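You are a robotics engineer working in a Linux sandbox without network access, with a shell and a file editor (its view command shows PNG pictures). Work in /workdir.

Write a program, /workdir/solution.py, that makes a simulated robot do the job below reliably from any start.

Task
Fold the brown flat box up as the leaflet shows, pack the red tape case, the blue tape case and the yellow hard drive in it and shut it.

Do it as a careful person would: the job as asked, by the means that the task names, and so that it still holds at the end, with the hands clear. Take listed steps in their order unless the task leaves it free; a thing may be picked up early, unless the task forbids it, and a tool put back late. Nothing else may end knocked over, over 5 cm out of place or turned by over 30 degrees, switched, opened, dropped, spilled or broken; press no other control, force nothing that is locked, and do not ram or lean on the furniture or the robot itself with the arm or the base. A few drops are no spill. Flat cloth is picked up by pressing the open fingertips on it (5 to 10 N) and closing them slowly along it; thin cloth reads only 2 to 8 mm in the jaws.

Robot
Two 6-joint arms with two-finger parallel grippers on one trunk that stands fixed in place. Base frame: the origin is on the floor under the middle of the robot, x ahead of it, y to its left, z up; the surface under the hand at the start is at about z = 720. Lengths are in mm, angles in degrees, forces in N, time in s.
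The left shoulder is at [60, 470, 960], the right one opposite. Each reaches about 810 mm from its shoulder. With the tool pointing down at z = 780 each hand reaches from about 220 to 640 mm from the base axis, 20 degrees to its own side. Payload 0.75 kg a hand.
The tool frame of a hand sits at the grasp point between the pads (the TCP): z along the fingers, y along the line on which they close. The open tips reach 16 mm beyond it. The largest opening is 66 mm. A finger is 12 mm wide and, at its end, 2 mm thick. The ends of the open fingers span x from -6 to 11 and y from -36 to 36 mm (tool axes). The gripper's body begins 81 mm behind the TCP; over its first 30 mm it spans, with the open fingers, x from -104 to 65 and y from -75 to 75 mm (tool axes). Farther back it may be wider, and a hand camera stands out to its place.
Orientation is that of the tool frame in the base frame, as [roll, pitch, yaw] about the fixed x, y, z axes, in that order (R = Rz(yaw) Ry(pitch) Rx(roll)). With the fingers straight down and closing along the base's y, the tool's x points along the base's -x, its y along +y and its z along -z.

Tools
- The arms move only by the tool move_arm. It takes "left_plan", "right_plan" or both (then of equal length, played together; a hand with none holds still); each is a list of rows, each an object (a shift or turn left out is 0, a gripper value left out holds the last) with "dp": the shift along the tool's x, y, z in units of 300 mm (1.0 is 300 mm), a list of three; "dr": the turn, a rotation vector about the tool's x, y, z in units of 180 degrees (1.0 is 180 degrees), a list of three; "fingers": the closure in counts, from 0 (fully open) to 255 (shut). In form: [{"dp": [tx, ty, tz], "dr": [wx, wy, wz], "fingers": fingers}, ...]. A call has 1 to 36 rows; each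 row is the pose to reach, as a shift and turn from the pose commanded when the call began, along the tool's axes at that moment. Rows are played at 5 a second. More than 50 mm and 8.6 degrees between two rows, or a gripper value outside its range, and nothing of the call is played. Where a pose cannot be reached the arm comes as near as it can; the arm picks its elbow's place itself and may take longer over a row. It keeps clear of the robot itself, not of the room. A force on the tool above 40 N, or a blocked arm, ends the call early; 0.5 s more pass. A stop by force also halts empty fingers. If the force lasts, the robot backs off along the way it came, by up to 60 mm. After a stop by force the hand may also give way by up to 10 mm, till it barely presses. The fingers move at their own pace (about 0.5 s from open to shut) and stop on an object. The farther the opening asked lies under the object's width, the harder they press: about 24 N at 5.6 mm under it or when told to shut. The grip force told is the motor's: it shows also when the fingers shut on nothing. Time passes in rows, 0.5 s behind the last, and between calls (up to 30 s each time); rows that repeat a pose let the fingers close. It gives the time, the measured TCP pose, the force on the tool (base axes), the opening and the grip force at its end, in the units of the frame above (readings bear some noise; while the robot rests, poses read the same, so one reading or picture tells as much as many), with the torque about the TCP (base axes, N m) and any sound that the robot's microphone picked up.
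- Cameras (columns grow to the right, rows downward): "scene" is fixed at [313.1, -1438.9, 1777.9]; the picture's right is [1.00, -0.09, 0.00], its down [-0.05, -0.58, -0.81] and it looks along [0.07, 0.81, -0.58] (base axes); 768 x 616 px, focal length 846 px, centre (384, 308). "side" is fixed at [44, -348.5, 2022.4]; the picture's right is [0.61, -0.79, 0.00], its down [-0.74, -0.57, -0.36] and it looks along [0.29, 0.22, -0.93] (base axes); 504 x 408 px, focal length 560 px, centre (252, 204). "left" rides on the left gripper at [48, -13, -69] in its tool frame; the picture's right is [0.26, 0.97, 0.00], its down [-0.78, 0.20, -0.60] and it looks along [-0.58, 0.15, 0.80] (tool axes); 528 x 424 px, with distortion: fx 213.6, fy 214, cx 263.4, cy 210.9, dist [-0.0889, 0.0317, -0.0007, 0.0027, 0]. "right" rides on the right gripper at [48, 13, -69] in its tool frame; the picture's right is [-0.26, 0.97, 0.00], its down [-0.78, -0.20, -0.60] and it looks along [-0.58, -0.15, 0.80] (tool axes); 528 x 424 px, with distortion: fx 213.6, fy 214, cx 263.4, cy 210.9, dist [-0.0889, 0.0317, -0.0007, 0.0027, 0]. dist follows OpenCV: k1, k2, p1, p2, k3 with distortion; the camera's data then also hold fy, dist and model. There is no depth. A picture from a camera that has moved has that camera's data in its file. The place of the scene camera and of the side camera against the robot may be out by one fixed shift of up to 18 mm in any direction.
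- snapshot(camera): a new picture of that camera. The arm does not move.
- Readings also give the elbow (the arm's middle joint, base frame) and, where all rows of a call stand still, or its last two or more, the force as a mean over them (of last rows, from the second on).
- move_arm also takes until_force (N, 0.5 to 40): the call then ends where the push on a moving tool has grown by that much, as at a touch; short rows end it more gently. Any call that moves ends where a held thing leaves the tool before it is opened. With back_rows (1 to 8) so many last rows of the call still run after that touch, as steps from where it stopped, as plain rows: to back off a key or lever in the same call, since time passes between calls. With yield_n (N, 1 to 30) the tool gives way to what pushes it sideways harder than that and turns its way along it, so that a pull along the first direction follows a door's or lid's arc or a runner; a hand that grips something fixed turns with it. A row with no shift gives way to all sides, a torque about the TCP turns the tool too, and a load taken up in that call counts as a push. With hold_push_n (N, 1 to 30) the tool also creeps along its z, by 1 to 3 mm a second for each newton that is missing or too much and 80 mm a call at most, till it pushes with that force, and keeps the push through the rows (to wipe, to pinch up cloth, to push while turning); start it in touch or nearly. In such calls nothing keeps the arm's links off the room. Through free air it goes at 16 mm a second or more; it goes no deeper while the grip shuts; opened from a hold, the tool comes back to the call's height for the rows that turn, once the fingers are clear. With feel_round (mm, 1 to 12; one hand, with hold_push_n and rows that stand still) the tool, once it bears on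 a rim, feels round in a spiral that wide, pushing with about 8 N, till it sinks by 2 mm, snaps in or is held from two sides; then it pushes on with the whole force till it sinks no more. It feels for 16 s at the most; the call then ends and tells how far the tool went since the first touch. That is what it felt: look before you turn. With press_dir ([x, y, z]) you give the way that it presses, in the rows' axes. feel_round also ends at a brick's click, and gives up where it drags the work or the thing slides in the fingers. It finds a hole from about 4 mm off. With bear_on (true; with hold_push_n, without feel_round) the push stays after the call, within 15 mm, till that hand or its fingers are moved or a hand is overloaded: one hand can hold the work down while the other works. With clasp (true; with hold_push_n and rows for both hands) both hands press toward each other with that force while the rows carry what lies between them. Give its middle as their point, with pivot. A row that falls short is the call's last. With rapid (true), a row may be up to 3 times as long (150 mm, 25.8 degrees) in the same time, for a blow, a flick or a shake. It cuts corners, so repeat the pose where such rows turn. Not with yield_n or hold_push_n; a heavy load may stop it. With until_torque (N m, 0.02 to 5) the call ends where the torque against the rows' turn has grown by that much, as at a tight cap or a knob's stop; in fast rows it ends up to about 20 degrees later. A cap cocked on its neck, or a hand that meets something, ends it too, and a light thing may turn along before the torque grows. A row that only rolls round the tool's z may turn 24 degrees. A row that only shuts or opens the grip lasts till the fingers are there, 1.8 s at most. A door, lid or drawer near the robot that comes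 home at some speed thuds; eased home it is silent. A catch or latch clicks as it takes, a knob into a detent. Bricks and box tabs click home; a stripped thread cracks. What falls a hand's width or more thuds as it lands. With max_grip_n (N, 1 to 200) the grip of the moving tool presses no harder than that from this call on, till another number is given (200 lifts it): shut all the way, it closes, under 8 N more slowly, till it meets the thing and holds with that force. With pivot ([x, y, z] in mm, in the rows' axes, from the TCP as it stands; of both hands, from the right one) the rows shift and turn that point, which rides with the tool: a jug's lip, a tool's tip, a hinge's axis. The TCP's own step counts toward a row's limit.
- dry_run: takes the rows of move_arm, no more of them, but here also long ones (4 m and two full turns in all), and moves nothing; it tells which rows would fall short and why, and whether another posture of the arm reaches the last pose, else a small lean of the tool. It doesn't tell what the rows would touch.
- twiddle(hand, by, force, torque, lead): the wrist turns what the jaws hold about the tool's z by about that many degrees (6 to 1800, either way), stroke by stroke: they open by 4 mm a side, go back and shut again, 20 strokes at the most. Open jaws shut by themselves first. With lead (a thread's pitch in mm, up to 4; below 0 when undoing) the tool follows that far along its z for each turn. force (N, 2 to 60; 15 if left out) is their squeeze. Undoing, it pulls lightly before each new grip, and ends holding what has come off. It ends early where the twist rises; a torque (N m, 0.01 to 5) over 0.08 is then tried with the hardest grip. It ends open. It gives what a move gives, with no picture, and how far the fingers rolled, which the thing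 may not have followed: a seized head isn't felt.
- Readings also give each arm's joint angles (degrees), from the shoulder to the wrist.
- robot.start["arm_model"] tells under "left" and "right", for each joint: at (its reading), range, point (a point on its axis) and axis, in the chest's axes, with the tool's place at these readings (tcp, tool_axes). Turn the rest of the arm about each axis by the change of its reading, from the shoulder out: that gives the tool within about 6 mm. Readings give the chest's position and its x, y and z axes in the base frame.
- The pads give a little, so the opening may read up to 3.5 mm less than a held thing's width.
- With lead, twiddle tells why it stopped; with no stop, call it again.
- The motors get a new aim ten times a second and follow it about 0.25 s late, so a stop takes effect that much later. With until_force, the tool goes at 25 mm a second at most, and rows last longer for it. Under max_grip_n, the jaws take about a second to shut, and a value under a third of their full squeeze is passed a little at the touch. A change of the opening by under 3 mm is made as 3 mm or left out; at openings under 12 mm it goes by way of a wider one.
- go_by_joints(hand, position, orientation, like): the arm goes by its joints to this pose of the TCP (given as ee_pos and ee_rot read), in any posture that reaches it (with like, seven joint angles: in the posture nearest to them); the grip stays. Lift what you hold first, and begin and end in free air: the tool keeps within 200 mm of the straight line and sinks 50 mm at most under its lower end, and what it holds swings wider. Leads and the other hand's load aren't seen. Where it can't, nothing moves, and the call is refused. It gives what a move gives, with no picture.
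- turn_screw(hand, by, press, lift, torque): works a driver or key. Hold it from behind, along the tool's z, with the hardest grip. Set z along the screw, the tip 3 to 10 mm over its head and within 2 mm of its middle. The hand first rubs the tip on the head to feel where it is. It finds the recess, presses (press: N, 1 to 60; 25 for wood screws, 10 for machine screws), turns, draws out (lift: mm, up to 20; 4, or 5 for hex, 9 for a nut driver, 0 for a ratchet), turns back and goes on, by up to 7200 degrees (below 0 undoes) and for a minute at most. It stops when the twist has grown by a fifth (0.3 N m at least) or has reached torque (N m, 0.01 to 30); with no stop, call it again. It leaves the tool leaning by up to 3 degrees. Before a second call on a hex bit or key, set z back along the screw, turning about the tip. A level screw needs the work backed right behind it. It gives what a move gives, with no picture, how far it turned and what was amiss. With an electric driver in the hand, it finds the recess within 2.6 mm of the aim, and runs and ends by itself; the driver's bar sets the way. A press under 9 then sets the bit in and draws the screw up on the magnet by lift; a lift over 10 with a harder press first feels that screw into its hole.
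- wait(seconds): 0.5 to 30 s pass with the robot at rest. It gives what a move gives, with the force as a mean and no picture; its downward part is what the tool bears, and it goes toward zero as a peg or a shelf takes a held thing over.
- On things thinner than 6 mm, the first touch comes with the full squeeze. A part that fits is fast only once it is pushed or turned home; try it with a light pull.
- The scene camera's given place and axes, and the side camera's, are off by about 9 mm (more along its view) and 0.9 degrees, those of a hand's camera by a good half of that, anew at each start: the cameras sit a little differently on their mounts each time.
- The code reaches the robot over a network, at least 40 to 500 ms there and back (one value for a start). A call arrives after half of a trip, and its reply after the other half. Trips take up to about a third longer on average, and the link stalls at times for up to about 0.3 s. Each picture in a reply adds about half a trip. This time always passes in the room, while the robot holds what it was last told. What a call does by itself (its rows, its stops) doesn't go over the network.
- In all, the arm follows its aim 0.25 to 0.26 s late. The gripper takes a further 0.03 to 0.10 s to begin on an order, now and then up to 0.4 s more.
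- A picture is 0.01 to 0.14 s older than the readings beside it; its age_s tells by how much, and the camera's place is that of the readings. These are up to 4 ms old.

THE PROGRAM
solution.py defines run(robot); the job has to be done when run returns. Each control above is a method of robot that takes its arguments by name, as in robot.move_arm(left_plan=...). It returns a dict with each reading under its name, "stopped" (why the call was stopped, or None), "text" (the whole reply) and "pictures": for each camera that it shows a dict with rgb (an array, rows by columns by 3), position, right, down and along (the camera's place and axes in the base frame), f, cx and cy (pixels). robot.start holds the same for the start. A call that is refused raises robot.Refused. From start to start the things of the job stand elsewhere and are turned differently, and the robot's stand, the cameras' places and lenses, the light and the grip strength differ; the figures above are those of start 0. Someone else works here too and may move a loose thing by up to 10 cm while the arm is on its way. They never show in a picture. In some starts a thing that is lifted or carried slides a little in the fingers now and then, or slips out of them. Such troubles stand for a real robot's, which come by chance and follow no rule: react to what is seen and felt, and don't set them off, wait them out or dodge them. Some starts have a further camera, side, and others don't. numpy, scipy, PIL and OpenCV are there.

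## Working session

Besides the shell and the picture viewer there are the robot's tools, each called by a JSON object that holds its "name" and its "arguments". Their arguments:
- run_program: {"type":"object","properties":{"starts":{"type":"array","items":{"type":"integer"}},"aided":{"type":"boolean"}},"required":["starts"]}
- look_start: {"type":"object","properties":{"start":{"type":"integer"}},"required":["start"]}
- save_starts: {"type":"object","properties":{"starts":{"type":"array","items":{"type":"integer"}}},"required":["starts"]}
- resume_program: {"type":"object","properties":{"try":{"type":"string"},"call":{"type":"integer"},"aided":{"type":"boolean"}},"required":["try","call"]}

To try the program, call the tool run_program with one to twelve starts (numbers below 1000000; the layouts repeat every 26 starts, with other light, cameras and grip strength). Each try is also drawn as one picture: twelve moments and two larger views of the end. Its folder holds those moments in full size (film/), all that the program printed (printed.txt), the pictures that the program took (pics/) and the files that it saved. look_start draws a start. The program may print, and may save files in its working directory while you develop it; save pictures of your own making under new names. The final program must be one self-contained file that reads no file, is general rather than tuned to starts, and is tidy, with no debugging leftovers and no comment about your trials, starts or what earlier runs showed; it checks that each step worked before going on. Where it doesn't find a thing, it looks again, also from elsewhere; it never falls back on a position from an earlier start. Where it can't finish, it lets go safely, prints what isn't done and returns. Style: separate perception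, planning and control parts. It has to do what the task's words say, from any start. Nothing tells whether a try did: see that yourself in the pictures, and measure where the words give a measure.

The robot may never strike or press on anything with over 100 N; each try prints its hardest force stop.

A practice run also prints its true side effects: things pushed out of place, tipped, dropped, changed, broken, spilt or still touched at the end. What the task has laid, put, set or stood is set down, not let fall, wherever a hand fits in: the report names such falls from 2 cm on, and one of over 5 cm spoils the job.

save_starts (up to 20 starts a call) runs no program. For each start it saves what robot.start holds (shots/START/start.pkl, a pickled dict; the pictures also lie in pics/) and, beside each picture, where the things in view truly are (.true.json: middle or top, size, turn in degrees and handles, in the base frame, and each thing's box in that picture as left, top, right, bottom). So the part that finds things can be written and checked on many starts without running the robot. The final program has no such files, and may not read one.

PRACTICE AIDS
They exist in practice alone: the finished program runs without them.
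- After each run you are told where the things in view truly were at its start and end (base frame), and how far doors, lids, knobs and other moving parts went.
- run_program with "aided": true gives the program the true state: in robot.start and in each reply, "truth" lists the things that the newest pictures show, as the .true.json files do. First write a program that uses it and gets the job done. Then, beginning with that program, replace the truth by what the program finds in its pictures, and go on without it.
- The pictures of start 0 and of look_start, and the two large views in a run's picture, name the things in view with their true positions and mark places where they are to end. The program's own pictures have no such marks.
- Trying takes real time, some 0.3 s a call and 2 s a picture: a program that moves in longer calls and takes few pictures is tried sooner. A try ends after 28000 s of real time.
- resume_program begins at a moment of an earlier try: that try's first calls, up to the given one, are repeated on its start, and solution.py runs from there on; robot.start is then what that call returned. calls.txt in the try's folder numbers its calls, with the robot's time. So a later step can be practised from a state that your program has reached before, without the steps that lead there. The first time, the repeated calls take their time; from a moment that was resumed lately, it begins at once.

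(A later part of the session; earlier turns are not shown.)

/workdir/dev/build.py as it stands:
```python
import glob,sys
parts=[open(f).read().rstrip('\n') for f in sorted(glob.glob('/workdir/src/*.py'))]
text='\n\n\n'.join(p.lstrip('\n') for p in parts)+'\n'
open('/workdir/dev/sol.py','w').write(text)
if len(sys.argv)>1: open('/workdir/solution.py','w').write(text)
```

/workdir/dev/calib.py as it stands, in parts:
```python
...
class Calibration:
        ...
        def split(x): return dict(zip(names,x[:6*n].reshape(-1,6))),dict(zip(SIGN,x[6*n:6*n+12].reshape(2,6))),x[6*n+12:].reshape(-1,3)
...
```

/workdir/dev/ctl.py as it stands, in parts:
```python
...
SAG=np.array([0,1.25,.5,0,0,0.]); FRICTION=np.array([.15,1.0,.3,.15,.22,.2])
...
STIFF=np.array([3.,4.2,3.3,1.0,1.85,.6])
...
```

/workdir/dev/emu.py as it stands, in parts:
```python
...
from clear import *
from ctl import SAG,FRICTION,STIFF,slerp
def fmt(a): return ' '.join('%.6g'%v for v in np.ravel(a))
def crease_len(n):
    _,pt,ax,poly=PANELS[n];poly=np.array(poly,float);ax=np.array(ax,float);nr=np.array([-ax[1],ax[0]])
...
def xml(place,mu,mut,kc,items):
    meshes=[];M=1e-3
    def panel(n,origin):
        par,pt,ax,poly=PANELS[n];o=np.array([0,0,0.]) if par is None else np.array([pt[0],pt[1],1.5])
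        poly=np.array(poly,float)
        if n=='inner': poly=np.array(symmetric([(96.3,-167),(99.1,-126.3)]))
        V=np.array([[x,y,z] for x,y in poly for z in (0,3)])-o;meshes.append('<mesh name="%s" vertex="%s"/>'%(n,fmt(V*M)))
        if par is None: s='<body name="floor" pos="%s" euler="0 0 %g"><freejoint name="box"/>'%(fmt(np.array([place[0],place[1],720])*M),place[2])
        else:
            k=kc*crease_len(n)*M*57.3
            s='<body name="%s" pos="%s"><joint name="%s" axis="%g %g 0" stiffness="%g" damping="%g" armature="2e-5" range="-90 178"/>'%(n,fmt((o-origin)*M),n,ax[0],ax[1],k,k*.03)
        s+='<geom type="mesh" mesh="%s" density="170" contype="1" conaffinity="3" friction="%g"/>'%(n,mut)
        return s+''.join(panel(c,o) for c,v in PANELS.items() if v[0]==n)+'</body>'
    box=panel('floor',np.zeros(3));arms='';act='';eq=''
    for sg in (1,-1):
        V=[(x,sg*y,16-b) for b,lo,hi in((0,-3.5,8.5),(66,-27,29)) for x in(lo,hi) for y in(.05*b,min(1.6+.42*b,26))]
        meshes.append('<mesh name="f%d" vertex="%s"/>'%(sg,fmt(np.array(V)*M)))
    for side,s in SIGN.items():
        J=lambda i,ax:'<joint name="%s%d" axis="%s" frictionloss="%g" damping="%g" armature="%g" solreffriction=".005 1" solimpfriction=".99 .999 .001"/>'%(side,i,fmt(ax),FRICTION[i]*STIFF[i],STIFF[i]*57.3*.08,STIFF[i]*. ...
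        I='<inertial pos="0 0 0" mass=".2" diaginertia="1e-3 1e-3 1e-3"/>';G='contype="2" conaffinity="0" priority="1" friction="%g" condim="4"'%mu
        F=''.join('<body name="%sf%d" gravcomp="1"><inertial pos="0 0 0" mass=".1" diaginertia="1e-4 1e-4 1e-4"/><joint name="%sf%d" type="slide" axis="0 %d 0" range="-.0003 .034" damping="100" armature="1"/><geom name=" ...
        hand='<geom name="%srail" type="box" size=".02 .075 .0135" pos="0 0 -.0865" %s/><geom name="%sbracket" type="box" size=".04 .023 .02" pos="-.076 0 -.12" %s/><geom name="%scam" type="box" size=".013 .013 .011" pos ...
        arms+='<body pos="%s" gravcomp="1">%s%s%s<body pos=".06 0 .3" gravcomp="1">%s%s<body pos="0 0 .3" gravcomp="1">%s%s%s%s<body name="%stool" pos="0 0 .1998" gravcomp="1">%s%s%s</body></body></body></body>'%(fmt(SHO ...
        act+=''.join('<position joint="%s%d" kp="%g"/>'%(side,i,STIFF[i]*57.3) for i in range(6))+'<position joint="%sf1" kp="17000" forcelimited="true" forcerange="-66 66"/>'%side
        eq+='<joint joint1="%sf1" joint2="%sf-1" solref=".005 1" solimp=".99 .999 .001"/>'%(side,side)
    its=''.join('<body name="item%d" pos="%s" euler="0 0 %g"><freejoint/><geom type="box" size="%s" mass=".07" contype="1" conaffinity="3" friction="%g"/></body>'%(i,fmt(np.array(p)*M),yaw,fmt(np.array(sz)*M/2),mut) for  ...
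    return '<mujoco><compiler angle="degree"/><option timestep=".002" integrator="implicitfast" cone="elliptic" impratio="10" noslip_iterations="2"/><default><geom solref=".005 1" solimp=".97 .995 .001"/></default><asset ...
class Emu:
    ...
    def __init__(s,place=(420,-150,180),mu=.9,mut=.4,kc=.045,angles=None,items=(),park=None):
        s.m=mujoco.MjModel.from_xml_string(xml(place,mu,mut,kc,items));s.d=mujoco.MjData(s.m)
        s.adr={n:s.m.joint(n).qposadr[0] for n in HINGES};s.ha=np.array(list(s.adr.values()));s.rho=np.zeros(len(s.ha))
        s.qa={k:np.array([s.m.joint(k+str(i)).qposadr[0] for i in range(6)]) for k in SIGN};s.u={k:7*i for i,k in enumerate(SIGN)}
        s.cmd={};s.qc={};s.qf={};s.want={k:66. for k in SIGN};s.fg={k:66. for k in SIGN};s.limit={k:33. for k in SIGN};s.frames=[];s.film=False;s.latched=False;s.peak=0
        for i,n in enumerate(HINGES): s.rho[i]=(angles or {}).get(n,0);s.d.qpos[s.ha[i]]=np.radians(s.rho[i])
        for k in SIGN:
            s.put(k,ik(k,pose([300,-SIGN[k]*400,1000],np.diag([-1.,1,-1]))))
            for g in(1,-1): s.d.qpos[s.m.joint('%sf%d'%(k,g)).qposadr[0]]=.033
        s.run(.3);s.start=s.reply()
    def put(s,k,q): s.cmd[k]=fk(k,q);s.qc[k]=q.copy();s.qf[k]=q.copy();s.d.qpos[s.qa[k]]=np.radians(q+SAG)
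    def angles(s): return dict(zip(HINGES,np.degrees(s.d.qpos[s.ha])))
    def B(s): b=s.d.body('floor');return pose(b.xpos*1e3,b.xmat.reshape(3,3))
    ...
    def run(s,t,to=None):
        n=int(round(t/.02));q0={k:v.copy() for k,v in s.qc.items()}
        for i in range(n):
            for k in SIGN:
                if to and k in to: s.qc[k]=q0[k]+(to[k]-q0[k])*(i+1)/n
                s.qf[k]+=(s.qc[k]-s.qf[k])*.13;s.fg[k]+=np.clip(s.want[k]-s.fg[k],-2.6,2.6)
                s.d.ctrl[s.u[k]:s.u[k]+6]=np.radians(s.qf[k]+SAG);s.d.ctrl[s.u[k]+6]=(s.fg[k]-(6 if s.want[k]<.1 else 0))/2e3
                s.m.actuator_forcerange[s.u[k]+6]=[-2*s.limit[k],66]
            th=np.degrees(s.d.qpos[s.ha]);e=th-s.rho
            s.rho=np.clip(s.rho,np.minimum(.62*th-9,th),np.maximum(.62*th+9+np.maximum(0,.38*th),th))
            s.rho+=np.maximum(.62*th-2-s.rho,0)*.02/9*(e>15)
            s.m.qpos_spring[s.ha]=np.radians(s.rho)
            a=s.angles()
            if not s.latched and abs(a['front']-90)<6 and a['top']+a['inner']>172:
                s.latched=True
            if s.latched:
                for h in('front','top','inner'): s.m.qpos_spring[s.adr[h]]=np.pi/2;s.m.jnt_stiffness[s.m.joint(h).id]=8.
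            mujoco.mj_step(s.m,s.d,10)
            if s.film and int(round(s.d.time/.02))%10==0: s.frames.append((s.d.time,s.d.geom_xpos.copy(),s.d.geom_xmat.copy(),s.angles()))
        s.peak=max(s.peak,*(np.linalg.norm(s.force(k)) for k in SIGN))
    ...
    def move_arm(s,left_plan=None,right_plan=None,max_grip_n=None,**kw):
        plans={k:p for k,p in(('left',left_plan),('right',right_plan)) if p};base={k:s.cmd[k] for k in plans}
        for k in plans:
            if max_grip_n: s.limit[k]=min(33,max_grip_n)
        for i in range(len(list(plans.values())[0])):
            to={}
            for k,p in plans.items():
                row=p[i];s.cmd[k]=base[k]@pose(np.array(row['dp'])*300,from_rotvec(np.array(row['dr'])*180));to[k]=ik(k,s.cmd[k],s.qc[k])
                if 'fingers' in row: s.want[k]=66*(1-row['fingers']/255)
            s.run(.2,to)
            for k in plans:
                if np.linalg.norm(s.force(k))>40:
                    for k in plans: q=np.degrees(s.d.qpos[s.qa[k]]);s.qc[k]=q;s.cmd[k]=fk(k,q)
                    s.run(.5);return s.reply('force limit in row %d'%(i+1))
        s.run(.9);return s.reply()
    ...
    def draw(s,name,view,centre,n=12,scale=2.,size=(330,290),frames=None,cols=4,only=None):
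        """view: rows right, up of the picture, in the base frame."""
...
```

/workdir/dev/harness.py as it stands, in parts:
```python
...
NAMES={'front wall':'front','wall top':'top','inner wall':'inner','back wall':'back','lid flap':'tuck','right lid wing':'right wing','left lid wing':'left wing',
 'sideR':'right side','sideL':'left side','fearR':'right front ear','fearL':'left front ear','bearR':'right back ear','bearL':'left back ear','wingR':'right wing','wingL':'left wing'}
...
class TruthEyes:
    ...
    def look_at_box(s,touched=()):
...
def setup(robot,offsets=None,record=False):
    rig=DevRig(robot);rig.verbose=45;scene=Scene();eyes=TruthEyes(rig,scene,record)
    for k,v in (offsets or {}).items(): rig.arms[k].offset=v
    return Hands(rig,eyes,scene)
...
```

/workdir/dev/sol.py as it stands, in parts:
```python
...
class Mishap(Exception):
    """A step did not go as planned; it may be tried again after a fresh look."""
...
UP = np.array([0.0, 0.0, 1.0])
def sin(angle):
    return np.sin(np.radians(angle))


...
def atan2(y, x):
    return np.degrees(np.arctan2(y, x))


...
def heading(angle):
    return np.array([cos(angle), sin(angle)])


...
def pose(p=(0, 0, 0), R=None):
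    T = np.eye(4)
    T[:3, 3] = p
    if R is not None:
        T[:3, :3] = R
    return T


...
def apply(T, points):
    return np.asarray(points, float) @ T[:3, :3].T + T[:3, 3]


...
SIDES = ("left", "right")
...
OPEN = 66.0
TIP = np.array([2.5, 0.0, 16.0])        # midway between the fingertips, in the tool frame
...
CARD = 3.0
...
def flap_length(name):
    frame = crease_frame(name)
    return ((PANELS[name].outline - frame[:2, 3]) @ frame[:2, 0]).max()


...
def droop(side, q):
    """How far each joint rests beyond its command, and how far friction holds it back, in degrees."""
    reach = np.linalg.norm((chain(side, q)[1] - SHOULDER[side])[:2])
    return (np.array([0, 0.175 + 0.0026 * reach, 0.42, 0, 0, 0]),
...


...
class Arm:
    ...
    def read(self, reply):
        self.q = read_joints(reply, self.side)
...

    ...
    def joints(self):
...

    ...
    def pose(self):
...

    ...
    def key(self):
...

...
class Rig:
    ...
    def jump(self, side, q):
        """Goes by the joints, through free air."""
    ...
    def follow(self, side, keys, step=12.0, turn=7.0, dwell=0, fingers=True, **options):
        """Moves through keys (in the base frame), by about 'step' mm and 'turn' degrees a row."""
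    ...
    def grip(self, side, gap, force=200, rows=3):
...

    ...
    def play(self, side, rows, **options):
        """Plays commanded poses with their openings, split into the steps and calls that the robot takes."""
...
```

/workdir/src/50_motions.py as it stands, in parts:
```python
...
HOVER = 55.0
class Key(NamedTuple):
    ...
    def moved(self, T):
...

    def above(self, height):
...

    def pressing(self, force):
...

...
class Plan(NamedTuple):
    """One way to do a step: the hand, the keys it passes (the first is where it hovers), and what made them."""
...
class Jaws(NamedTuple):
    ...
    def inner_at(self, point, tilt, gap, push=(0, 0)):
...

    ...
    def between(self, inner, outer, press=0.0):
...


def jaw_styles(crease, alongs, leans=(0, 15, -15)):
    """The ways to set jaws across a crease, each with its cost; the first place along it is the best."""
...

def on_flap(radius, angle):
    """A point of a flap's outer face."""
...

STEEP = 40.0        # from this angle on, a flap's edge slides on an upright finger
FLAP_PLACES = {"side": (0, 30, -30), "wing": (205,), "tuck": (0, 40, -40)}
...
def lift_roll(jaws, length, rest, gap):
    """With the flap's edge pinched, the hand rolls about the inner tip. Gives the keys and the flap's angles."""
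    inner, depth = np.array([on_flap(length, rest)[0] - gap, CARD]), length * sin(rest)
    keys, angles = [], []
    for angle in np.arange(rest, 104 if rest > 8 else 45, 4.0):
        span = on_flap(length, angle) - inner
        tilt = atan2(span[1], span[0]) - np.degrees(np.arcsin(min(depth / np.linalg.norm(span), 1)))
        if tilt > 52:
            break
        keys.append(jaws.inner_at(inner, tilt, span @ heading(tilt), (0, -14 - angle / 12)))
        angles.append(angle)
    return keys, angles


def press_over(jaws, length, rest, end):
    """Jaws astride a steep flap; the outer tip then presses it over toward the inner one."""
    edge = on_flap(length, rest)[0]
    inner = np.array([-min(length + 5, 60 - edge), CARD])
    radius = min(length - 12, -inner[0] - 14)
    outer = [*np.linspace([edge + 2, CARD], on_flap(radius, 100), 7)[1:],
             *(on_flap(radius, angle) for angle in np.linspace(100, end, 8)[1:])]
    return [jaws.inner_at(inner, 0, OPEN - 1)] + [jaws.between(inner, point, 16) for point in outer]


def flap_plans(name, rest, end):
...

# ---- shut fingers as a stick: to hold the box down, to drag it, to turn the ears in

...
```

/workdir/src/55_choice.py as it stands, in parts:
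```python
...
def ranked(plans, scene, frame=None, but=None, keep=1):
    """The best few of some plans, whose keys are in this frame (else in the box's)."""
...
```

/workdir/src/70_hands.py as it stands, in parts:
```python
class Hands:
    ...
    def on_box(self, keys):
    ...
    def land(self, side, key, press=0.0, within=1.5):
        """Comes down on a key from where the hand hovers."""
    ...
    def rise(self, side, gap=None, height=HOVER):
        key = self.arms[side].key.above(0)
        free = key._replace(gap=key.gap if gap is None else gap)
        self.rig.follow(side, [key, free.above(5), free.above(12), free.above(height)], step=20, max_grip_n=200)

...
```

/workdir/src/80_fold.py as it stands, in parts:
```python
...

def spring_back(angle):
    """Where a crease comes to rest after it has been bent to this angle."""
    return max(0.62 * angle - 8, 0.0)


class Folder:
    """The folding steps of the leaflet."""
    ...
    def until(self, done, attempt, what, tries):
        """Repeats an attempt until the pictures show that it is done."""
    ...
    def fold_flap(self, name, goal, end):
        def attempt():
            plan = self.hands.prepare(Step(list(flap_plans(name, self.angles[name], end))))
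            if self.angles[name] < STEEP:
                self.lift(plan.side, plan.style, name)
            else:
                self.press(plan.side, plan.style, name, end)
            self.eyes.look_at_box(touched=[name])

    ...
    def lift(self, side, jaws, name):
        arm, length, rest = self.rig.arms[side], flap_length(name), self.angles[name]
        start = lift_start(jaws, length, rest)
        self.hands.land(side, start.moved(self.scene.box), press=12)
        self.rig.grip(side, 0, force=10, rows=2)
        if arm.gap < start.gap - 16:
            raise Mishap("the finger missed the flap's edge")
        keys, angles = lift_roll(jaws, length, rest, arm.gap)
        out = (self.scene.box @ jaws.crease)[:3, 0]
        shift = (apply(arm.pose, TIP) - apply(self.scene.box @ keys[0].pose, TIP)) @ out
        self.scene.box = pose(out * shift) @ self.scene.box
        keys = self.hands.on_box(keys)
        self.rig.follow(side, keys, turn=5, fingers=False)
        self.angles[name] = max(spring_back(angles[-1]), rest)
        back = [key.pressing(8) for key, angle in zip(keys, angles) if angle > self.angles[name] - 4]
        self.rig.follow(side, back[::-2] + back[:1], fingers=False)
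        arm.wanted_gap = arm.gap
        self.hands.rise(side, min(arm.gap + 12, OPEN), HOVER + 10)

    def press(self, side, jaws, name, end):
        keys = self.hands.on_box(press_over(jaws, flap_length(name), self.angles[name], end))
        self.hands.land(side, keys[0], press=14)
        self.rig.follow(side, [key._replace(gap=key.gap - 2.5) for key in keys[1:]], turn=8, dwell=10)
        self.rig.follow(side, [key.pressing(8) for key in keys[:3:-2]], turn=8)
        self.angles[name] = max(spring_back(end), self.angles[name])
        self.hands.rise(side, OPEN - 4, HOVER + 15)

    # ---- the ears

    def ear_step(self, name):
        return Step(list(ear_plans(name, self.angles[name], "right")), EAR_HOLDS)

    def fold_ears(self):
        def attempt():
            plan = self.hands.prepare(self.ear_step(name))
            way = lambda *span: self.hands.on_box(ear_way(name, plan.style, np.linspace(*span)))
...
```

```bash
cd /workdir/dev; python3 - <<'E'
s=open('emu.py').read()
s=s.replace("from ctl import SAG,FRICTION,STIFF,slerp","from ctl import slerp\nimport sol\nSTIFF=np.array([5.8,5.2,5.,1.7,2.,1.]);FRICTION=np.array([.2,1.1,.5,.25,.35,.3]);sag=lambda k,q:sol.droop(k,q)[0]")
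s=s.replace("s.d.qpos[s.qa[k]]=np.radians(q+SAG)","s.d.qpos[s.qa[k]]=np.radians(q+sag(k,q))")
s=s.replace("np.radians(s.qf[k]+SAG)","np.radians(s.qf[k]+s.sag[k])")
s=s.replace("n=int(round(t/.02));q0=","s.sag={k:sag(k,s.qc[k]) for k in SIGN}\n        for k in SIGN: s.m.dof_frictionloss[s.m.joint(k+'1').dofadr[0]]=sol.droop(k,s.qc[k])[1][1]*STIFF[1]\n        n=int(round(t/.02));q0=")
s=s.replace("if 'fingers' in row: s.want[k]=66*(1-row['fingers']/255)","if 'fingers' in row:\n                    w=66*(1-row['fingers']/255);d=w-s.want[k]\n                    if abs(d)>=3 or w<.1: s.want[k]=w\n                    elif abs(d)>=1.5: s.want[k]=min(66,s.want[k]+3*np.sign(d))")
s=s.replace("kp=\"17000\"","kp=\"17000\"").replace("s.m.actuator_forcerange[s.u[k]+6]=[-2*s.limit[k],66]","s.m.actuator_forcerange[s.u[k]+6]=[-2*s.limit[k],2*s.limit[k]]")
open('emu.py','w').write(s)
E
cd /workdir/src; python3 - <<'E'
s=open('50_motions.py').read()
s=s.replace("(0, -14 - angle / 12)))","(0, -PRESS)))").replace("jaws.between(inner, point, 16)","jaws.between(inner, point, PRESS)")
s=s.replace("STEEP = 40.0 ","PRESS = 24.0\nSTEEP = 40.0 ")
open('50_motions.py','w').write(s)
s=open('80_fold.py').read()
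s=s.replace("start.moved(self.scene.box), press=12)","start.moved(self.scene.box), press=20)").replace("force=10, rows=2","force=SQUEEZE, rows=2").replace("keys[0], press=14)","keys[0], press=20)")
s=s.replace("self.rig.follow(side, keys, turn=5, fingers=False)","self.rig.follow(side, [key._replace(gap=key.gap - 3) for key in keys], turn=5, fingers=rest > 8)")
s=s.replace("self.rig.follow(side, back[::-2] + back[:1], fingers=False)","self.rig.follow(side, back[::-2] + back[:1], fingers=rest > 8)")
s=s.replace("def spring_back","SQUEEZE = 8\n\n\ndef spring_back")
open('80_fold.py','w').write(s)
E
cd /workdir/dev; python3 build.py; cat > f2.py <<'E'
from harness import *
from emu import Emu
import io,contextlib
EM={v:k for k,v in NAMES.items() if k[-1] in 'RL'}
def trial(name,rest,place,mu=.9,kc=.045,err=(0,0,0),flip=None,end=165,film=None,verbose=0):
    robot=Emu(place,mu=mu,kc=kc,angles={EM.get(name,name):rest});robot.film=True;hands=setup(robot);F=Folder(hands);hands.rig.verbose=verbose;hands.eyes.look_at_box()
    plans=[p for p in flap_plans(name,rest,end) if p.side=='right'];c=ranked(plans,hands.scene)[0];hands.rig.jump('right',c.joints[0]);robot.frames=[]
    B0=hands.scene.box;C=B0@c.plan.style.crease;hands.scene.box=pose(C[:3,0]*err[0]+UP*err[1])@B0;hands.scene.angles[name]=rest+err[2]
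    try:
        if rest+err[2]<sol.STEEP: F.lift('right',c.plan.style,name)
        else: F.press('right',c.plan.style,name,end)
        tag=''
    except Mishap as e: tag='!'
    n=EM.get(name,name)
    if film: robot.draw(film,[C[:3,0],[0,0,1]],apply(C,[0,0,40]),n=20,cols=5,size=(280,220),scale=2,only=('floor','lid',n))
    return '%3.0f>%3.0f%s d%2.0f F%2.0f'%(max(f[3][n] for f in robot.frames),robot.angles()[n],tag,np.linalg.norm((robot.B()-B0)[:2,3]),robot.peak)
if __name__=='__main__':
    for name,place in (('right side',(430,-150,180)),('left side',(380,-200,180)),('tuck',(420,-100,180)),('left wing',(420,-100,180))):
        for rest in (0,13,22,32,42,55,70):
            print('%-10s %2d'%(name,rest),' | '.join(trial(name,rest,place,**kw) for kw in (dict(),dict(mu=.7),dict(kc=.055),dict(err=(2,1,3)),dict(err=(-2,-1,-3)))),flush=True)
E
time python3 f2.py
```

```text
right side  0   1>  0! d 3 F50 |  44> 16 d10 F37 |   1>  0! d 3 F50 |   1>  0! d 4 F47 |  46> 17 d 5 F30
right side 13  13> 13! d 3 F49 |  13> 13! d 3 F42 |  13> 13! d 3 F49 |  75> 38 d15 F33 |  85> 33 d 4 F37
right side 22  22> 22! d 3 F46 |  97> 52 d12 F36 |  22> 22! d 3 F47 |  84> 44 d18 F34 |  98> 52 d 7 F38
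right side 32  32> 32! d 3 F40 | 107> 58 d17 F34 |  32> 32! d 3 F40 |  92> 48 d19 F32 | 107> 58 d11 F39
right side 42 113> 62 d40 F38 | 112> 62 d40 F39 | 113> 61 d40 F30 | 115> 63 d39 F30 | 106> 57 d 5 F40
right side 55 144> 82 d43 F38 | 121> 67 d44 F38 | 141> 80 d43 F39 | 144> 82 d42 F36 | 144>139! d 5 F40
right side 70 148> 85 d12 F40 | 147> 84 d48 F40 | 147>143! d 4 F40 | 147> 84 d12 F38 | 147>141! d 5 F40
left side   0  45>  9 d 1 F45 |   1>  1! d 3 F40 |  44> 11 d 4 F45 |  40>  9 d 4 F40 |  45> 10 d 2 F37
left side  13  73> 36 d 7 F36 |  78> 40 d 5 F37 |  67> 33 d 9 F38 |  66> 33 d11 F36 |  73> 37 d 7 F35
left side  22  94> 50 d 7 F36 |  74> 38 d13 F37 |  92> 49 d11 F36 |  77> 39 d15 F35 |  22> 22! d 3 F40
left side  32 100> 53 d11 F45 |  99> 53 d12 F39 | 100> 54 d19 F45 |  92> 49 d19 F37 |  32> 32! d 3 F40
left side  42 111> 61 d33 F37 | 110> 60 d35 F37 | 111> 61 d34 F37 | 114> 62 d27 F36 |  44> 44! d 3 F41
left side  55 119> 67 d29 F40 | 117> 65 d28 F40 | 118>105! d17 F52 |  61> 61! d 1 F41 | 117>105! d16 F44
left side  70 146> 84 d38 F40 | 145> 83 d40 F38 | 144> 82 d39 F38 | 145> 83 d38 F37 |  74> 74! d 1 F40
tuck        0   0>  0! d 4 F43 |   0>  0! d 4 F44 |   0>  0! d 4 F44 |   0>  0! d 5 F42 |   0>  0! d 4 F58
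tuck       13  13> 13! d 4 F43 |  13> 13! d 4 F43 |  13> 13! d 4 F43 |  13> 13! d 4 F41 |  13> 13! d 3 F42
tuck       22  22> 22! d 4 F42 |  22> 22! d 4 F42 |  22> 22! d 5 F42 |  22> 22! d 4 F41 |  22> 22! d 2 F42
tuck       32  32> 32! d 5 F42 |  32> 32! d 5 F42 |  32> 32! d 5 F42 |  32> 32! d 5 F40 |  32> 32! d 2 F41
tuck       42 119>109! d 5 F45 | 118> 64 d41 F31 | 115> 63 d42 F32 | 119> 65 d40 F28 |  43> 43! d 5 F44
tuck       55 160> 92 d10 F31 | 155> 89 d44 F31 | 149> 85 d43 F37 | 157> 90 d11 F30 | 162> 93 d11 F33
tuck       70 162> 93 d 8 F30 | 152> 87 d47 F32 | 156> 89 d39 F35 | 162> 93 d 7 F29 | 163> 94 d 8 F33
left wing   0  45> 17 d 8 F35 |  44> 14 d 6 F36 |  45> 17 d 6 F35 |  40>  9 d 4 F37 |  45> 19 d 5 F37
left wing  13  78> 41 d12 F34 |  77> 40 d13 F36 |  77> 41 d12 F34 |  73> 37 d10 F33 |  89> 47 d 5 F36
left wing  22  92> 49 d10 F35 |  94> 50 d11 F33 |  91> 48 d 9 F34 |  85> 44 d15 F34 | 108> 59 d 4 F36
left wing  32 107> 58 d 9 F35 | 108> 58 d 7 F35 | 104> 56 d12 F35 | 103> 55 d 9 F34 | 109> 59 d 7 F36
left wing  42 137> 78 d24 F37 | 116> 65 d23 F38 | 119> 66 d26 F37 | 159> 91 d17 F36 | 110> 60 d 6 F39
left wing  55 164> 94 d10 F38 | 119> 67 d27 F38 | 163> 94 d13 F38 | 164> 94 d 6 F37 |  64> 64! d 1 F46
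left wing  70 164> 94 d 9 F39 | 118> 70 d21 F39 | 163> 94 d12 F39 | 164> 94 d 7 F39 |  76> 76! d 1 F40
real	4m0.351s
user	4m0.272s
sys	0m0.128s
```

```bash
cd /workdir/dev; python3 - <<'E'
s=open('emu.py').read()
s=s.replace("FRICTION=np.array([.2,1.1,.5,.25,.35,.3])","FRICTION=np.array([.15,.2,.2,.2,.25,.25])")
s=s.replace("for k in SIGN: s.m.dof_frictionloss[s.m.joint(k+'1').dofadr[0]]=sol.droop(k,s.qc[k])[1][1]*STIFF[1]","play={k:np.maximum(sol.droop(k,s.qc[k])[1]-FRICTION,0) for k in SIGN}")
s=s.replace("s.d.ctrl[s.u[k]:s.u[k]+6]=np.radians(s.qf[k]+s.sag[k])","s.qp[k]=np.clip(s.qp.get(k,s.qf[k]),s.qf[k]-play[k],s.qf[k]+play[k]);s.d.ctrl[s.u[k]:s.u[k]+6]=np.radians(s.qp[k]+s.sag[k])")
s=s.replace("s.cmd={};s.qc={};","s.qp={};s.cmd={};s.qc={};")
open('emu.py','w').write(s)
s=open('f2.py').read()
s=s[:s.index("if __name__")]+'''
def job(a): return trial(a[0],a[1],a[2],**a[3])
def table(cases,rests,variants=(dict(),dict(mu=.7),dict(kc=.055),dict(err=(2,1,3)),dict(err=(-2,-1,-3)))):
    import multiprocessing as mp
    with mp.Pool(2) as pool:
        for name,place in cases:
            for rest in rests: print('%-10s %2d'%(name,rest),' | '.join(pool.map(job,[(name,rest,place,kw) for kw in variants],1)),flush=True)
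CASES=(('right side',(430,-150,180)),('left side',(380,-200,180)),('tuck',(420,-100,180)))
if __name__=='__main__': table(CASES,(0,13,30,42,58))
'''
open('f2.py','w').write(s)
E
time OMP_NUM_THREADS=1 python3 f2.py; python3 -c "
from f2 import *
print(trial('right side',42,(430,-150,180),film='a',verbose=45))"
```

```text
right side  0  46> 18 d13 F28 |  46> 17 d12 F28 |  46> 20 d14 F28 |  42> 12 d10 F26 |  46> 20 d10 F31
right side 13  84> 44 d 5 F28 |  84> 43 d 4 F28 |  84> 44 d 4 F28 |  83> 43 d 6 F27 |  85> 33 d 3 F31
right side 30 108> 59 d 5 F28 | 108> 58 d 9 F27 | 108> 58 d18 F28 | 101> 54 d18 F28 | 111> 50 d 8 F31
right side 42 117>102! d 4 F42 | 113> 62 d39 F38 | 113> 62 d39 F32 | 115>104! d 4 F40 | 112> 61 d 3 F31
right side 58 145> 83 d43 F39 | 144> 82 d43 F40 | 144> 82 d43 F40 | 144> 83 d41 F36 | 145>140! d 4 F42
left side   0  44> 19 d16 F34 |  44> 19 d16 F34 |  44> 19 d16 F34 |  41> 12 d13 F34 |  45> 19 d13 F35
left side  13  69> 34 d 7 F33 |  63> 31 d 9 F33 |  71> 36 d 6 F33 |  66> 33 d10 F34 |  73> 37 d 6 F35
left side  30 100> 53 d10 F33 | 108> 58 d16 F33 |  90> 48 d16 F33 |  88> 46 d18 F39 | 110> 60 d 9 F34
left side  42 111> 61 d31 F33 | 112> 99! d11 F59 | 112> 61 d33 F32 | 114>100! d14 F50 | 115> 63 d13 F35
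left side  58 122> 68 d28 F38 | 121> 67 d28 F38 | 121>108! d19 F40 | 139> 78 d38 F38 | 120> 69 d28 F34
tuck        0  46> 20 d14 F29 |  46> 20 d14 F29 |  46> 20 d13 F29 |  41> 17 d15 F27 |  45> 19 d 9 F32
tuck       13 102> 41 d 2 F30 | 101> 54 d 4 F29 | 102> 40 d 2 F29 | 100> 54 d 7 F28 | 103> 46 d 2 F32
tuck       30 108> 58 d15 F30 | 108> 58 d15 F31 | 107> 58 d19 F29 | 102> 55 d21 F27 | 110> 60 d18 F31
tuck       42 119>107! d 5 F40 | 118> 65 d41 F31 | 117>106! d 8 F46 | 119> 65 d40 F30 | 105> 57 d 5 F33
tuck       58 161> 93 d 9 F31 | 156> 90 d40 F30 | 154> 88 d38 F34 | 158> 91 d12 F31 | 162> 93 d 9 F32
3 r4 tip [107 -1 11] miss [-0 -1 0] F [0 0 0] gap 66 | box [430, -149] 180.0 rs=42
4 r5 tip [108 1 3] miss [1 1 -0] F [-0 0 20] gap 66 | box [429, -150] -180.0 
5 r23 tip [94 1 5] miss [7 0 1] F [-6 0 15] gap 16 | box [434, -150] 179.8 rs=102
117>102! d 4 F42
real	1m36.234s
user	2m41.673s
sys	0m0.178s
```

View /workdir/viz/a.png

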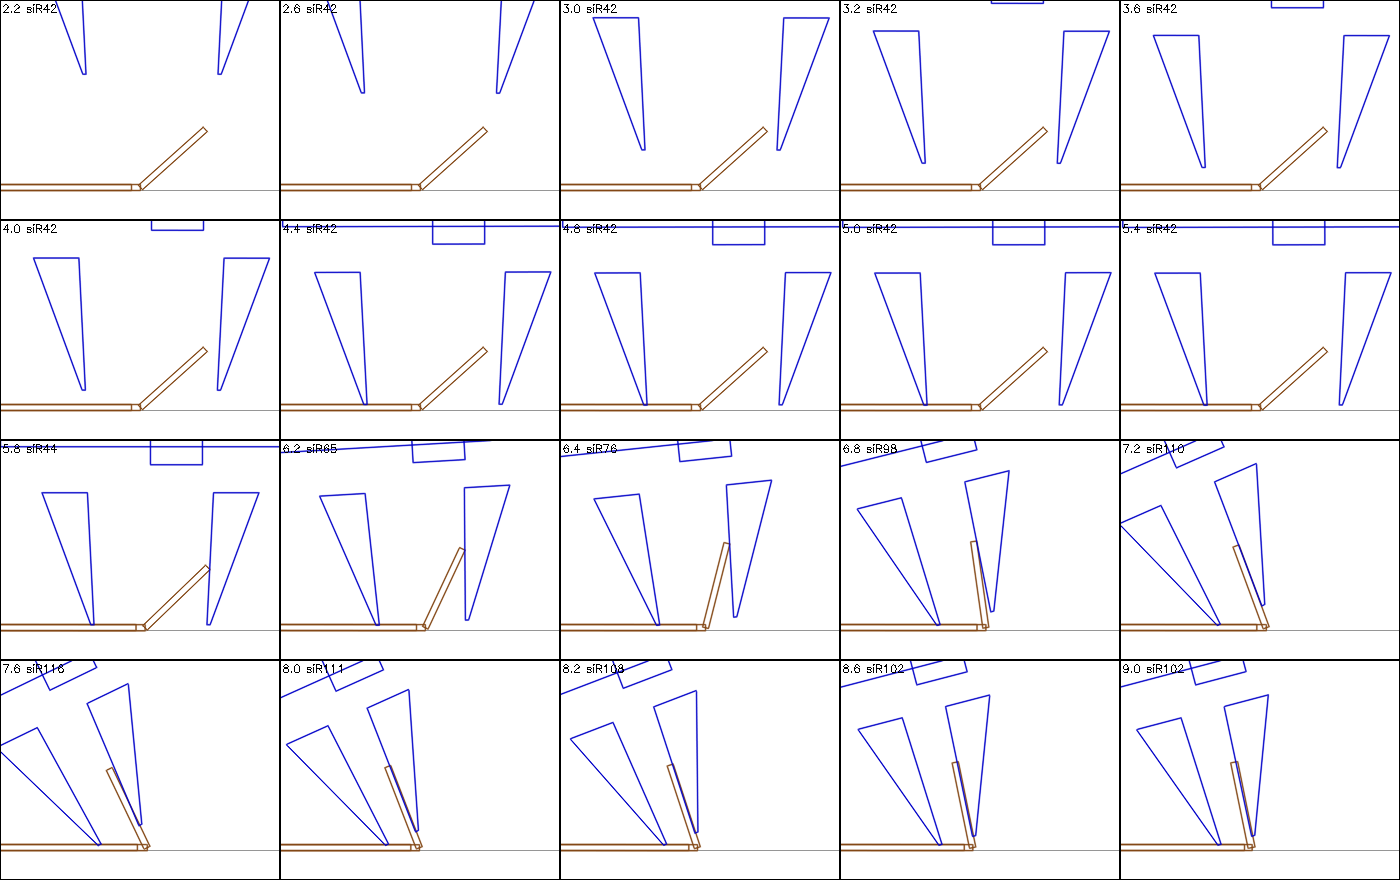

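```bash
cd /workdir/src; python3 - <<'E'
s=open('50_motions.py').read()
a=s.index("PRESS = 24.0");b=s.index("# ---- shut fingers as a stick")
s=s[:a]+'''PRESS = 22.0
FLAT, STEEP = 8.0, 40.0     # under FLAT a flap's edge is pinched at the very tip; over STEEP it yields to a pinch
MOST_TILT = 49.0
FLAP_PLACES = {"side": (0, 30, -30), "wing": (205,), "tuck": (0, 40, -40)}


def flap_start(jaws, length, rest):
    """Jaws round a flap: one tip inside the crease, the other at the table beyond the flap's edge."""
    outer = on_flap(length, rest)[0] + 5
    return jaws.between((max(outer - 64, -length), CARD), (outer, 0 if rest < STEEP else 2))


def flap_roll(jaws, length, rest, gap, end):
    """The hand rolls about the inner tip and closes, so that the flap's edge keeps its place on the outer finger.

    'gap' is the opening at which that finger meets the edge. Gives the keys and the flap's angle at each.
    """
    inner = np.array([on_flap(length, rest)[0] - gap, CARD])
    first = length * sin(rest) if rest > FLAT else 0.0
    keys, angles = [], []
    for angle in np.arange(rest, min(end, 46 if rest <= FLAT else end) + 1, 5.0):
        span = on_flap(length, angle) - inner
        depth = np.interp(angle, [rest, rest + 50], [first, min(first, -0.75 * inner[0])])
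        tilt = atan2(span[1], span[0]) - np.degrees(np.arcsin(min(depth / np.linalg.norm(span), 1)))
        if angle > 115 and keys:
            tilt = min(max(tilt, last_tilt), MOST_TILT)
        if tilt > MOST_TILT:
            break
        gap, normal = span @ heading(tilt) - 0.078 * depth, heading(angle - 90)
        if angle - tilt > 80:
            gap = max(gap, (on_flap(0, angle) - inner) @ normal / (heading(tilt) @ normal))
        keys.append(jaws.inner_at(inner, tilt, gap, (0, -PRESS)))
        angles.append(angle)
        last_tilt = tilt
    return keys, angles


def flap_plans(name, rest, end):
    length = flap_length(name)
    for jaws, cost in jaw_styles(name, FLAP_PLACES[name.split()[-1]]):
        start = flap_start(jaws, length, rest)
        keys = [start.above(HOVER), start] + flap_roll(jaws, length, rest, start.gap - 5, end)[0][::-5][::-1]
        yield from (Plan(side, keys, cost, jaws) for side in SIDES)


'''+s[b:]
open('50_motions.py','w').write(s)
s=open('80_fold.py').read()
a=s.index("            if self.angles[name] < STEEP:");b=s.index("    # ---- the ears")
s=s[:a]+'''            self.roll_flap(plan.side, plan.style, name, end)
            self.eyes.look_at_box(touched=[name])

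        self.until(lambda: self.angles[name] >= goal, attempt, f"fold the {name} up", 9)

    def roll_flap(self, side, jaws, name, end):
        arm, length, rest = self.rig.arms[side], flap_length(name), self.angles[name]
        start = flap_start(jaws, length, rest)
        self.hands.land(side, start.moved(self.scene.box), press=PRESS - 3)
        gap = start.gap - 5
        if rest < STEEP:
            self.rig.grip(side, 0, force=SQUEEZE, rows=2)
            gap = arm.gap
            if gap < start.gap - 18:
                raise Mishap("the finger missed the flap's edge")
        keys, angles = flap_roll(jaws, length, rest, gap, end)
        if rest < STEEP:
            out = (self.scene.box @ jaws.crease)[:3, 0]
            shift = (apply(arm.pose, TIP) - apply(self.scene.box @ keys[0].pose, TIP)) @ out
            self.scene.box = pose(out * shift) @ self.scene.box
        keys, pinched = self.hands.on_box(keys), rest <= FLAT
        if not pinched:
            arm.wanted_gap = gap
        self.rig.follow(side, [key._replace(gap=key.gap - TIGHT) for key in keys], turn=5, fingers=not pinched,
                        dwell=10 * (angles[-1] > 115), max_grip_n=SQUEEZE if pinched else FIRM if rest < STEEP else 200)
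        self.angles[name] = max(spring_back(angles[-1]), rest)
        back = [key.pressing(14) for key, angle in zip(keys, angles) if angle > self.angles[name] - 9]
        self.rig.follow(side, back[::-2] + back[:1], fingers=not pinched)
        arm.wanted_gap = arm.gap
        self.hands.rise(side, min(arm.gap + 12, OPEN), HOVER + 10)

'''+s[b:]
s=s.replace("SQUEEZE = 8\n","SQUEEZE, FIRM, TIGHT = 8, 14, 2.5\n")
open('80_fold.py','w').write(s)
s=open('/workdir/dev/f2.py').read()
s=s.replace("""        if rest+err[2]<sol.STEEP: F.lift('right',c.plan.style,name)
        else: F.press('right',c.plan.style,name,end)""","        F.roll_flap('right',c.plan.style,name,end)").replace("end=165","end=150").replace("(0,13,30,42,58)","(0,15,30,42,58,75)")
open('/workdir/dev/f2.py','w').write(s)
E
cd /workdir/dev; python3 build.py; time OMP_NUM_THREADS=1 python3 f2.py
```

```text
right side  0  46> 20 d19 F27 |  47> 12 d13 F27 |  47> 14 d28 F27 |  44>  9 d12 F24 |  39>  9 d29 F35
right side 15  74> 37 d 6 F27 |  79> 40 d 4 F27 |  75> 38 d 6 F27 |  69> 34 d 6 F25 |  75> 38 d 7 F29
right side 30  89> 32 d 5 F27 |  91> 32 d 5 F26 |  92> 29 d 5 F27 |  88> 46 d 3 F38 |  94> 34 d 4 F30
right side 42 139> 79 d 7 F30 | 139> 79 d 6 F29 | 138> 78 d 7 F28 | 138> 79 d 8 F33 |  99> 23 d10 F29
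right side 58 130> 72 d11 F31 | 116> 66 d20 F33 | 118> 67 d17 F29 | 114> 65 d16 F28 | 140> 80 d 8 F30
right side 75 118> 75 d10 F33 | 110> 75 d 6 F35 | 113> 75 d 3 F32 | 106> 75 d 1 F31 | 127> 75 d14 F39
left side   0  45> 20 d15 F34 |  44> 19 d14 F34 |  46> 20 d15 F34 |  43> 18 d16 F28 |  39> 16 d15 F29
left side  15  69> 34 d 8 F34 |  66> 32 d 9 F34 |  68> 33 d 8 F34 |  62> 30 d11 F32 |  72> 36 d 6 F35
left side  30  81> 42 d12 F34 |  72> 37 d16 F32 |  81> 41 d12 F34 |  79> 41 d13 F33 |  93> 40 d 7 F36
left side  42  82> 82! d21 F41 | 137> 78 d 8 F33 |  82> 82! d22 F41 |  92> 92! d21 F41 | 102> 23 d11 F33
left side  58 115> 65 d18 F32 | 115> 65 d19 F32 | 115> 65 d19 F32 | 110> 62 d20 F30 | 120> 68 d18 F33
left side  75 107> 75 d12 F31 | 102> 75 d13 F31 | 102> 75 d11 F31 |  99> 75 d 9 F30 | 113> 75 d14 F33
tuck        0  46> 17 d31 F27 |  47> 20 d19 F27 |  46> 19 d31 F27 |  44> 17 d31 F25 |  39> 13 d33 F34
tuck       15  67> 33 d17 F28 |  67> 33 d15 F28 |  65> 32 d18 F28 |  63> 30 d19 F24 |  92> 49 d 6 F31
tuck       30  89> 80! d12 F41 |  88> 86! d13 F44 |  87> 78! d14 F42 |  77> 78! d13 F42 | 138> 79 d 3 F31
tuck       42 111> 63 d14 F28 | 111> 62 d18 F28 | 111> 60 d22 F29 | 108> 60 d15 F25 | 118>118! d 8 F41
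tuck       58  99> 58 d15 F32 |  99> 58 d15 F29 |  99> 58 d15 F31 |  99> 59 d11 F29 |  99> 58 d18 F32
tuck       75  99> 75 d 8 F28 |  98> 75 d 9 F27 |  96> 75 d 9 F30 |  94> 75 d 3 F26 | 111> 75 d13 F31
real	2m3.983s
user	3m26.623s
sys	0m0.180s
```

```bash
cd /workdir/dev; python3 -c "
from f2 import *
print(trial('tuck',58,(420,-100,180),film='a',verbose=45))
print(trial('right side',30,(430,-150,180),film='b',verbose=45))
a=cv2.imread('../viz/a.png');b=cv2.imread('../viz/b.png');cv2.imwrite('../viz/a.png',cv2.resize(np.vstack([a[220:],b[220:]]),None,fx=.85,fy=.85,interpolation=cv2.INTER_AREA))"
```

```text
3 r4 tip [-1 257 11] miss [-1 -0 0] F [0 0 0] gap 62 | box [420, -99] 180.0 tu=58
4 r5 tip [0 257 2] miss [1 0 -0] F [0 0 23] gap 62 | box [419, -99] -180.0 
5 r29 tip [0 249 6] miss [-0 -2 -0] F [2 5 25] gap 29 | box [422, -89] 179.7 tu=98
6 r10 tip [1 258 5] miss [-0 -1 -0] F [-1 -1 13] gap 47 | box [421, -90] 179.9 tu=64
 99> 58 d15 F32
3 r4 tip [112 29 10] miss [-0 -1 0] F [0 0 0] gap 63 | box [430, -149] 180.0 rs=30
4 r5 tip [113 31 1] miss [1 1 -0] F [-1 1 25] gap 63 | box [429, -150] 180.0 
5 r2 tip [110 31 1] miss [1 1 -0] F [2 2 26] gap 56 | box [426, -149] -180.0 
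6 r12 tip [100 31 19] miss [2 1 -0] F [3 0 22] gap 41 | box [424, -150] -180.0 rs=89
7 r11 tip [115 31 6] miss [6 1 0] F [7 0 19] gap 55 | box [425, -149] -179.8 rs=23
 89> 32 d 5 F27
```

View /workdir/viz/a.png

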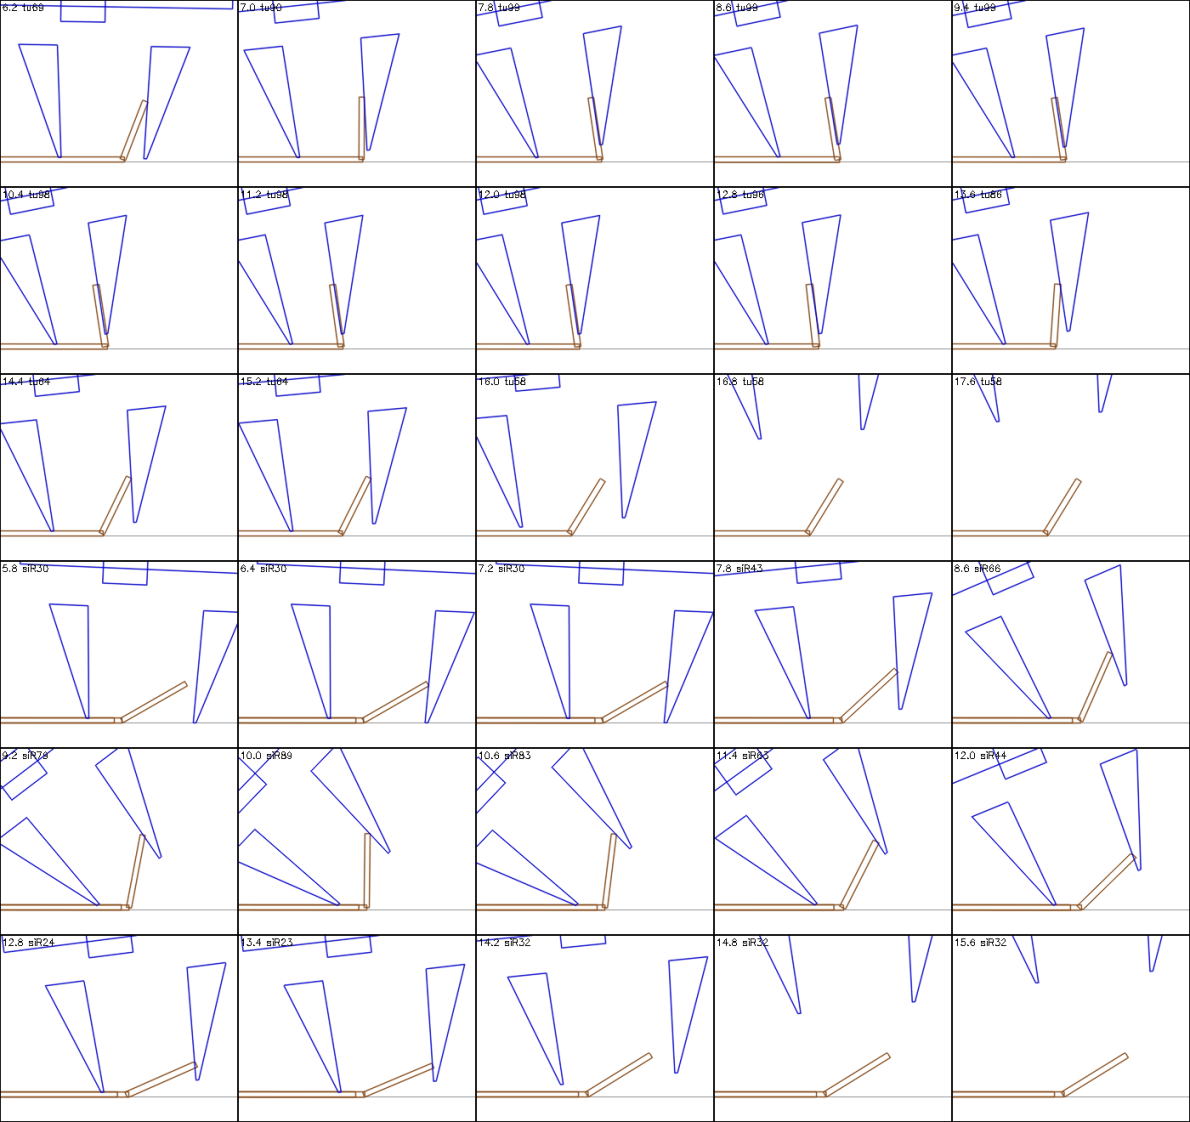

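```bash
cd /workdir/src; python3 - <<'E'
s=open('50_motions.py').read()
a=s.index("def flap_roll");b=s.index("def flap_plans")
s=s[:a]+'''def flap_roll(jaws, length, rest, gap, end, slack=0.0):
    """The hand rolls about the inner tip and closes, so that the flap's edge keeps its place on the outer finger.

    'gap' is the opening at which that finger meets the edge. Gives the keys and the flap's angle at each.
    """
    inner = np.array([on_flap(length, rest)[0] - gap, CARD])
    first = length * sin(rest) if rest > FLAT else 0.0
    keys, angles, tilt = [], [], 0.0
    for angle in np.arange(rest, (46 if rest <= FLAT else end) + 1, 5.0):
        span = on_flap(length, angle) - inner
        depth = np.interp(angle, [rest, rest + 50], [first, min(first, -0.75 * inner[0], 0.35 * length)])
        sticking = atan2(span[1], span[0]) - np.degrees(np.arcsin(min(depth / np.linalg.norm(span), 1)))
        if sticking > MOST_TILT and angle < 108:
            break
        tilt = min(max(sticking, tilt), MOST_TILT) if keys else sticking
        gap, normal = span @ heading(tilt) - 0.078 * (span @ heading(tilt + 90)), heading(angle - 90)
        if angle - tilt > 80:
            gap = max(gap, (on_flap(0, angle) - inner) @ normal / (heading(tilt) @ normal))
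        keys.append(jaws.inner_at(inner, tilt, min(gap + slack, OPEN), (0, -PRESS)))
        angles.append(angle)
    return keys, angles


'''+s[b:]
open('50_motions.py','w').write(s)
s=open('80_fold.py').read()
a=s.index("        keys, pinched = ");b=s.index("    # ---- the ears")
s=s[:a]+'''        pinched = rest <= FLAT
        if not pinched:
            arm.wanted_gap = gap
        self.rig.follow(side, [key._replace(gap=key.gap - TIGHT) for key in self.hands.on_box(keys)], turn=5,
                        fingers=not pinched, dwell=10 * (angles[-1] > 115),
                        max_grip_n=SQUEEZE if pinched else FIRM if angles[-1] < 115 else 200)
        self.angles[name] = max(spring_back(angles[-1]), rest)
        loose = flap_roll(jaws, length, rest, gap, end, slack=0 if pinched else 7)[0]
        back = [key.pressing(12) for key, angle in zip(loose, angles) if angle > self.angles[name] - 6]
        self.rig.follow(side, self.hands.on_box(back[::-2] + back[:1]), fingers=not pinched)
        arm.wanted_gap = arm.gap
        self.hands.rise(side, min(arm.gap + 10, OPEN), HOVER + 10)

'''+s[b:]
s=s.replace("SQUEEZE, FIRM, TIGHT = 8, 14, 2.5","SQUEEZE, FIRM, TIGHT = 6, 5, 2.5")
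open('80_fold.py','w').write(s)
s=open('70_hands.py').read()
s=s.replace("[key, free.above(5), free.above(12), free.above(height)]","[key, key.above(3), free.above(6), free.above(12), free.above(height)]")
open('70_hands.py','w').write(s)
s=open('/workdir/dev/emu.py').read()
s=s.replace("s.fg[k]+=np.clip(s.want[k]-s.fg[k],-2.6,2.6)","h=s.hist.setdefault(k,[s.want[k]]*s.lag);h.append(s.want[k]);s.fg[k]+=np.clip(h.pop(0)-s.fg[k],-2.6,2.6)").replace("s.qp={};","s.hist={};s.lag=LAG;s.qp={};").replace("def fmt(a)","LAG=10\ndef fmt(a)")
open('/workdir/dev/emu.py','w').write(s)
E
cd /workdir/dev; python3 build.py; time OMP_NUM_THREADS=1 python3 f2.py
```

```text
right side  0  44> 19 d24 F27 |  47> 20 d11 F26 |  44> 18 d34 F27 |  44> 17 d29 F25 |  39> 15 d33 F35
right side 15  78> 40 d 4 F27 |  78> 40 d 4 F27 |  78> 40 d 4 F27 |  71> 35 d 5 F27 |  76> 39 d 2 F29
right side 30 100> 53 d 4 F27 |  96> 51 d 4 F27 |  99> 53 d 5 F27 |  96> 18 d10 F25 |  98> 52 d 3 F28
right side 42 106> 29 d 3 F27 | 106> 30 d 3 F27 | 106> 28 d 3 F27 | 137> 78 d 4 F31 |  84> 43! d 9 F43
right side 58 144> 82 d 1 F29 | 144> 82 d 1 F32 | 142> 81 d 1 F29 | 141> 80 d 1 F29 | 144> 83 d 1 F28
right side 75 144> 83 d 0 F27 | 144> 82 d 2 F27 | 143> 81 d 1 F27 | 142> 81 d 1 F25 | 144> 82 d 1 F29
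left side   0  46> 20 d24 F34 |  46> 20 d23 F34 |  45> 20 d24 F34 |  43> 18 d18 F28 |  39> 16 d20 F30
left side  15  82> 42 d 4 F34 |  83> 43 d 4 F34 |  82> 42 d 4 F34 |  83> 42 d 2 F33 |  83> 43 d 4 F35
left side  30  97> 46 d 3 F35 |  95> 18 d 8 F34 |  97> 52 d 3 F35 |  94> 50 d 2 F33 | 100> 53 d 3 F36
left side  42 107> 58 d 5 F34 | 107> 58 d 5 F35 | 106> 57 d 6 F34 |  82> 44 d25 F38 | 104> 56 d 1 F38
left side  58 142> 81 d 1 F35 | 142> 81 d 1 F35 | 139> 79 d 4 F36 | 141> 80 d 2 F33 | 143> 82 d 1 F37
left side  75 143> 82 d 1 F36 | 139> 78 d 9 F35 | 135> 77 d 9 F36 | 138> 78 d 6 F34 | 144> 82 d 1 F37
tuck        0  45> 19 d30 F29 |  45> 19 d10 F27 |  45> 19 d26 F29 |  41> 17 d30 F25 |  39> 15 d41 F34
tuck       15 100> 39 d 7 F27 | 100> 39 d 7 F27 | 100> 38 d 7 F27 |  20> 10 d21 F32 |  95> 45 d 3 F30
tuck       30  34> 30 d19 F30 |  49> 32 d19 F33 |  35> 30 d19 F37 |  36> 30 d18 F30 |  34> 30 d22 F33
tuck       42 141> 80 d 2 F28 | 137> 78 d 3 F27 | 137> 78 d 2 F28 | 135> 77 d 3 F27 |  83> 57! d20 F53
tuck       58 138> 78 d 3 F29 | 132> 74 d 5 F27 | 127> 72 d 8 F33 | 127> 72 d 5 F26 | 143> 82 d 2 F27
tuck       75 143> 81 d 2 F26 | 138> 78 d 4 F28 | 133> 77 d 5 F32 | 135> 77 d 3 F26 | 145> 83 d 2 F27
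real	2m5.617s
user	3m31.863s
sys	0m0.132s
```

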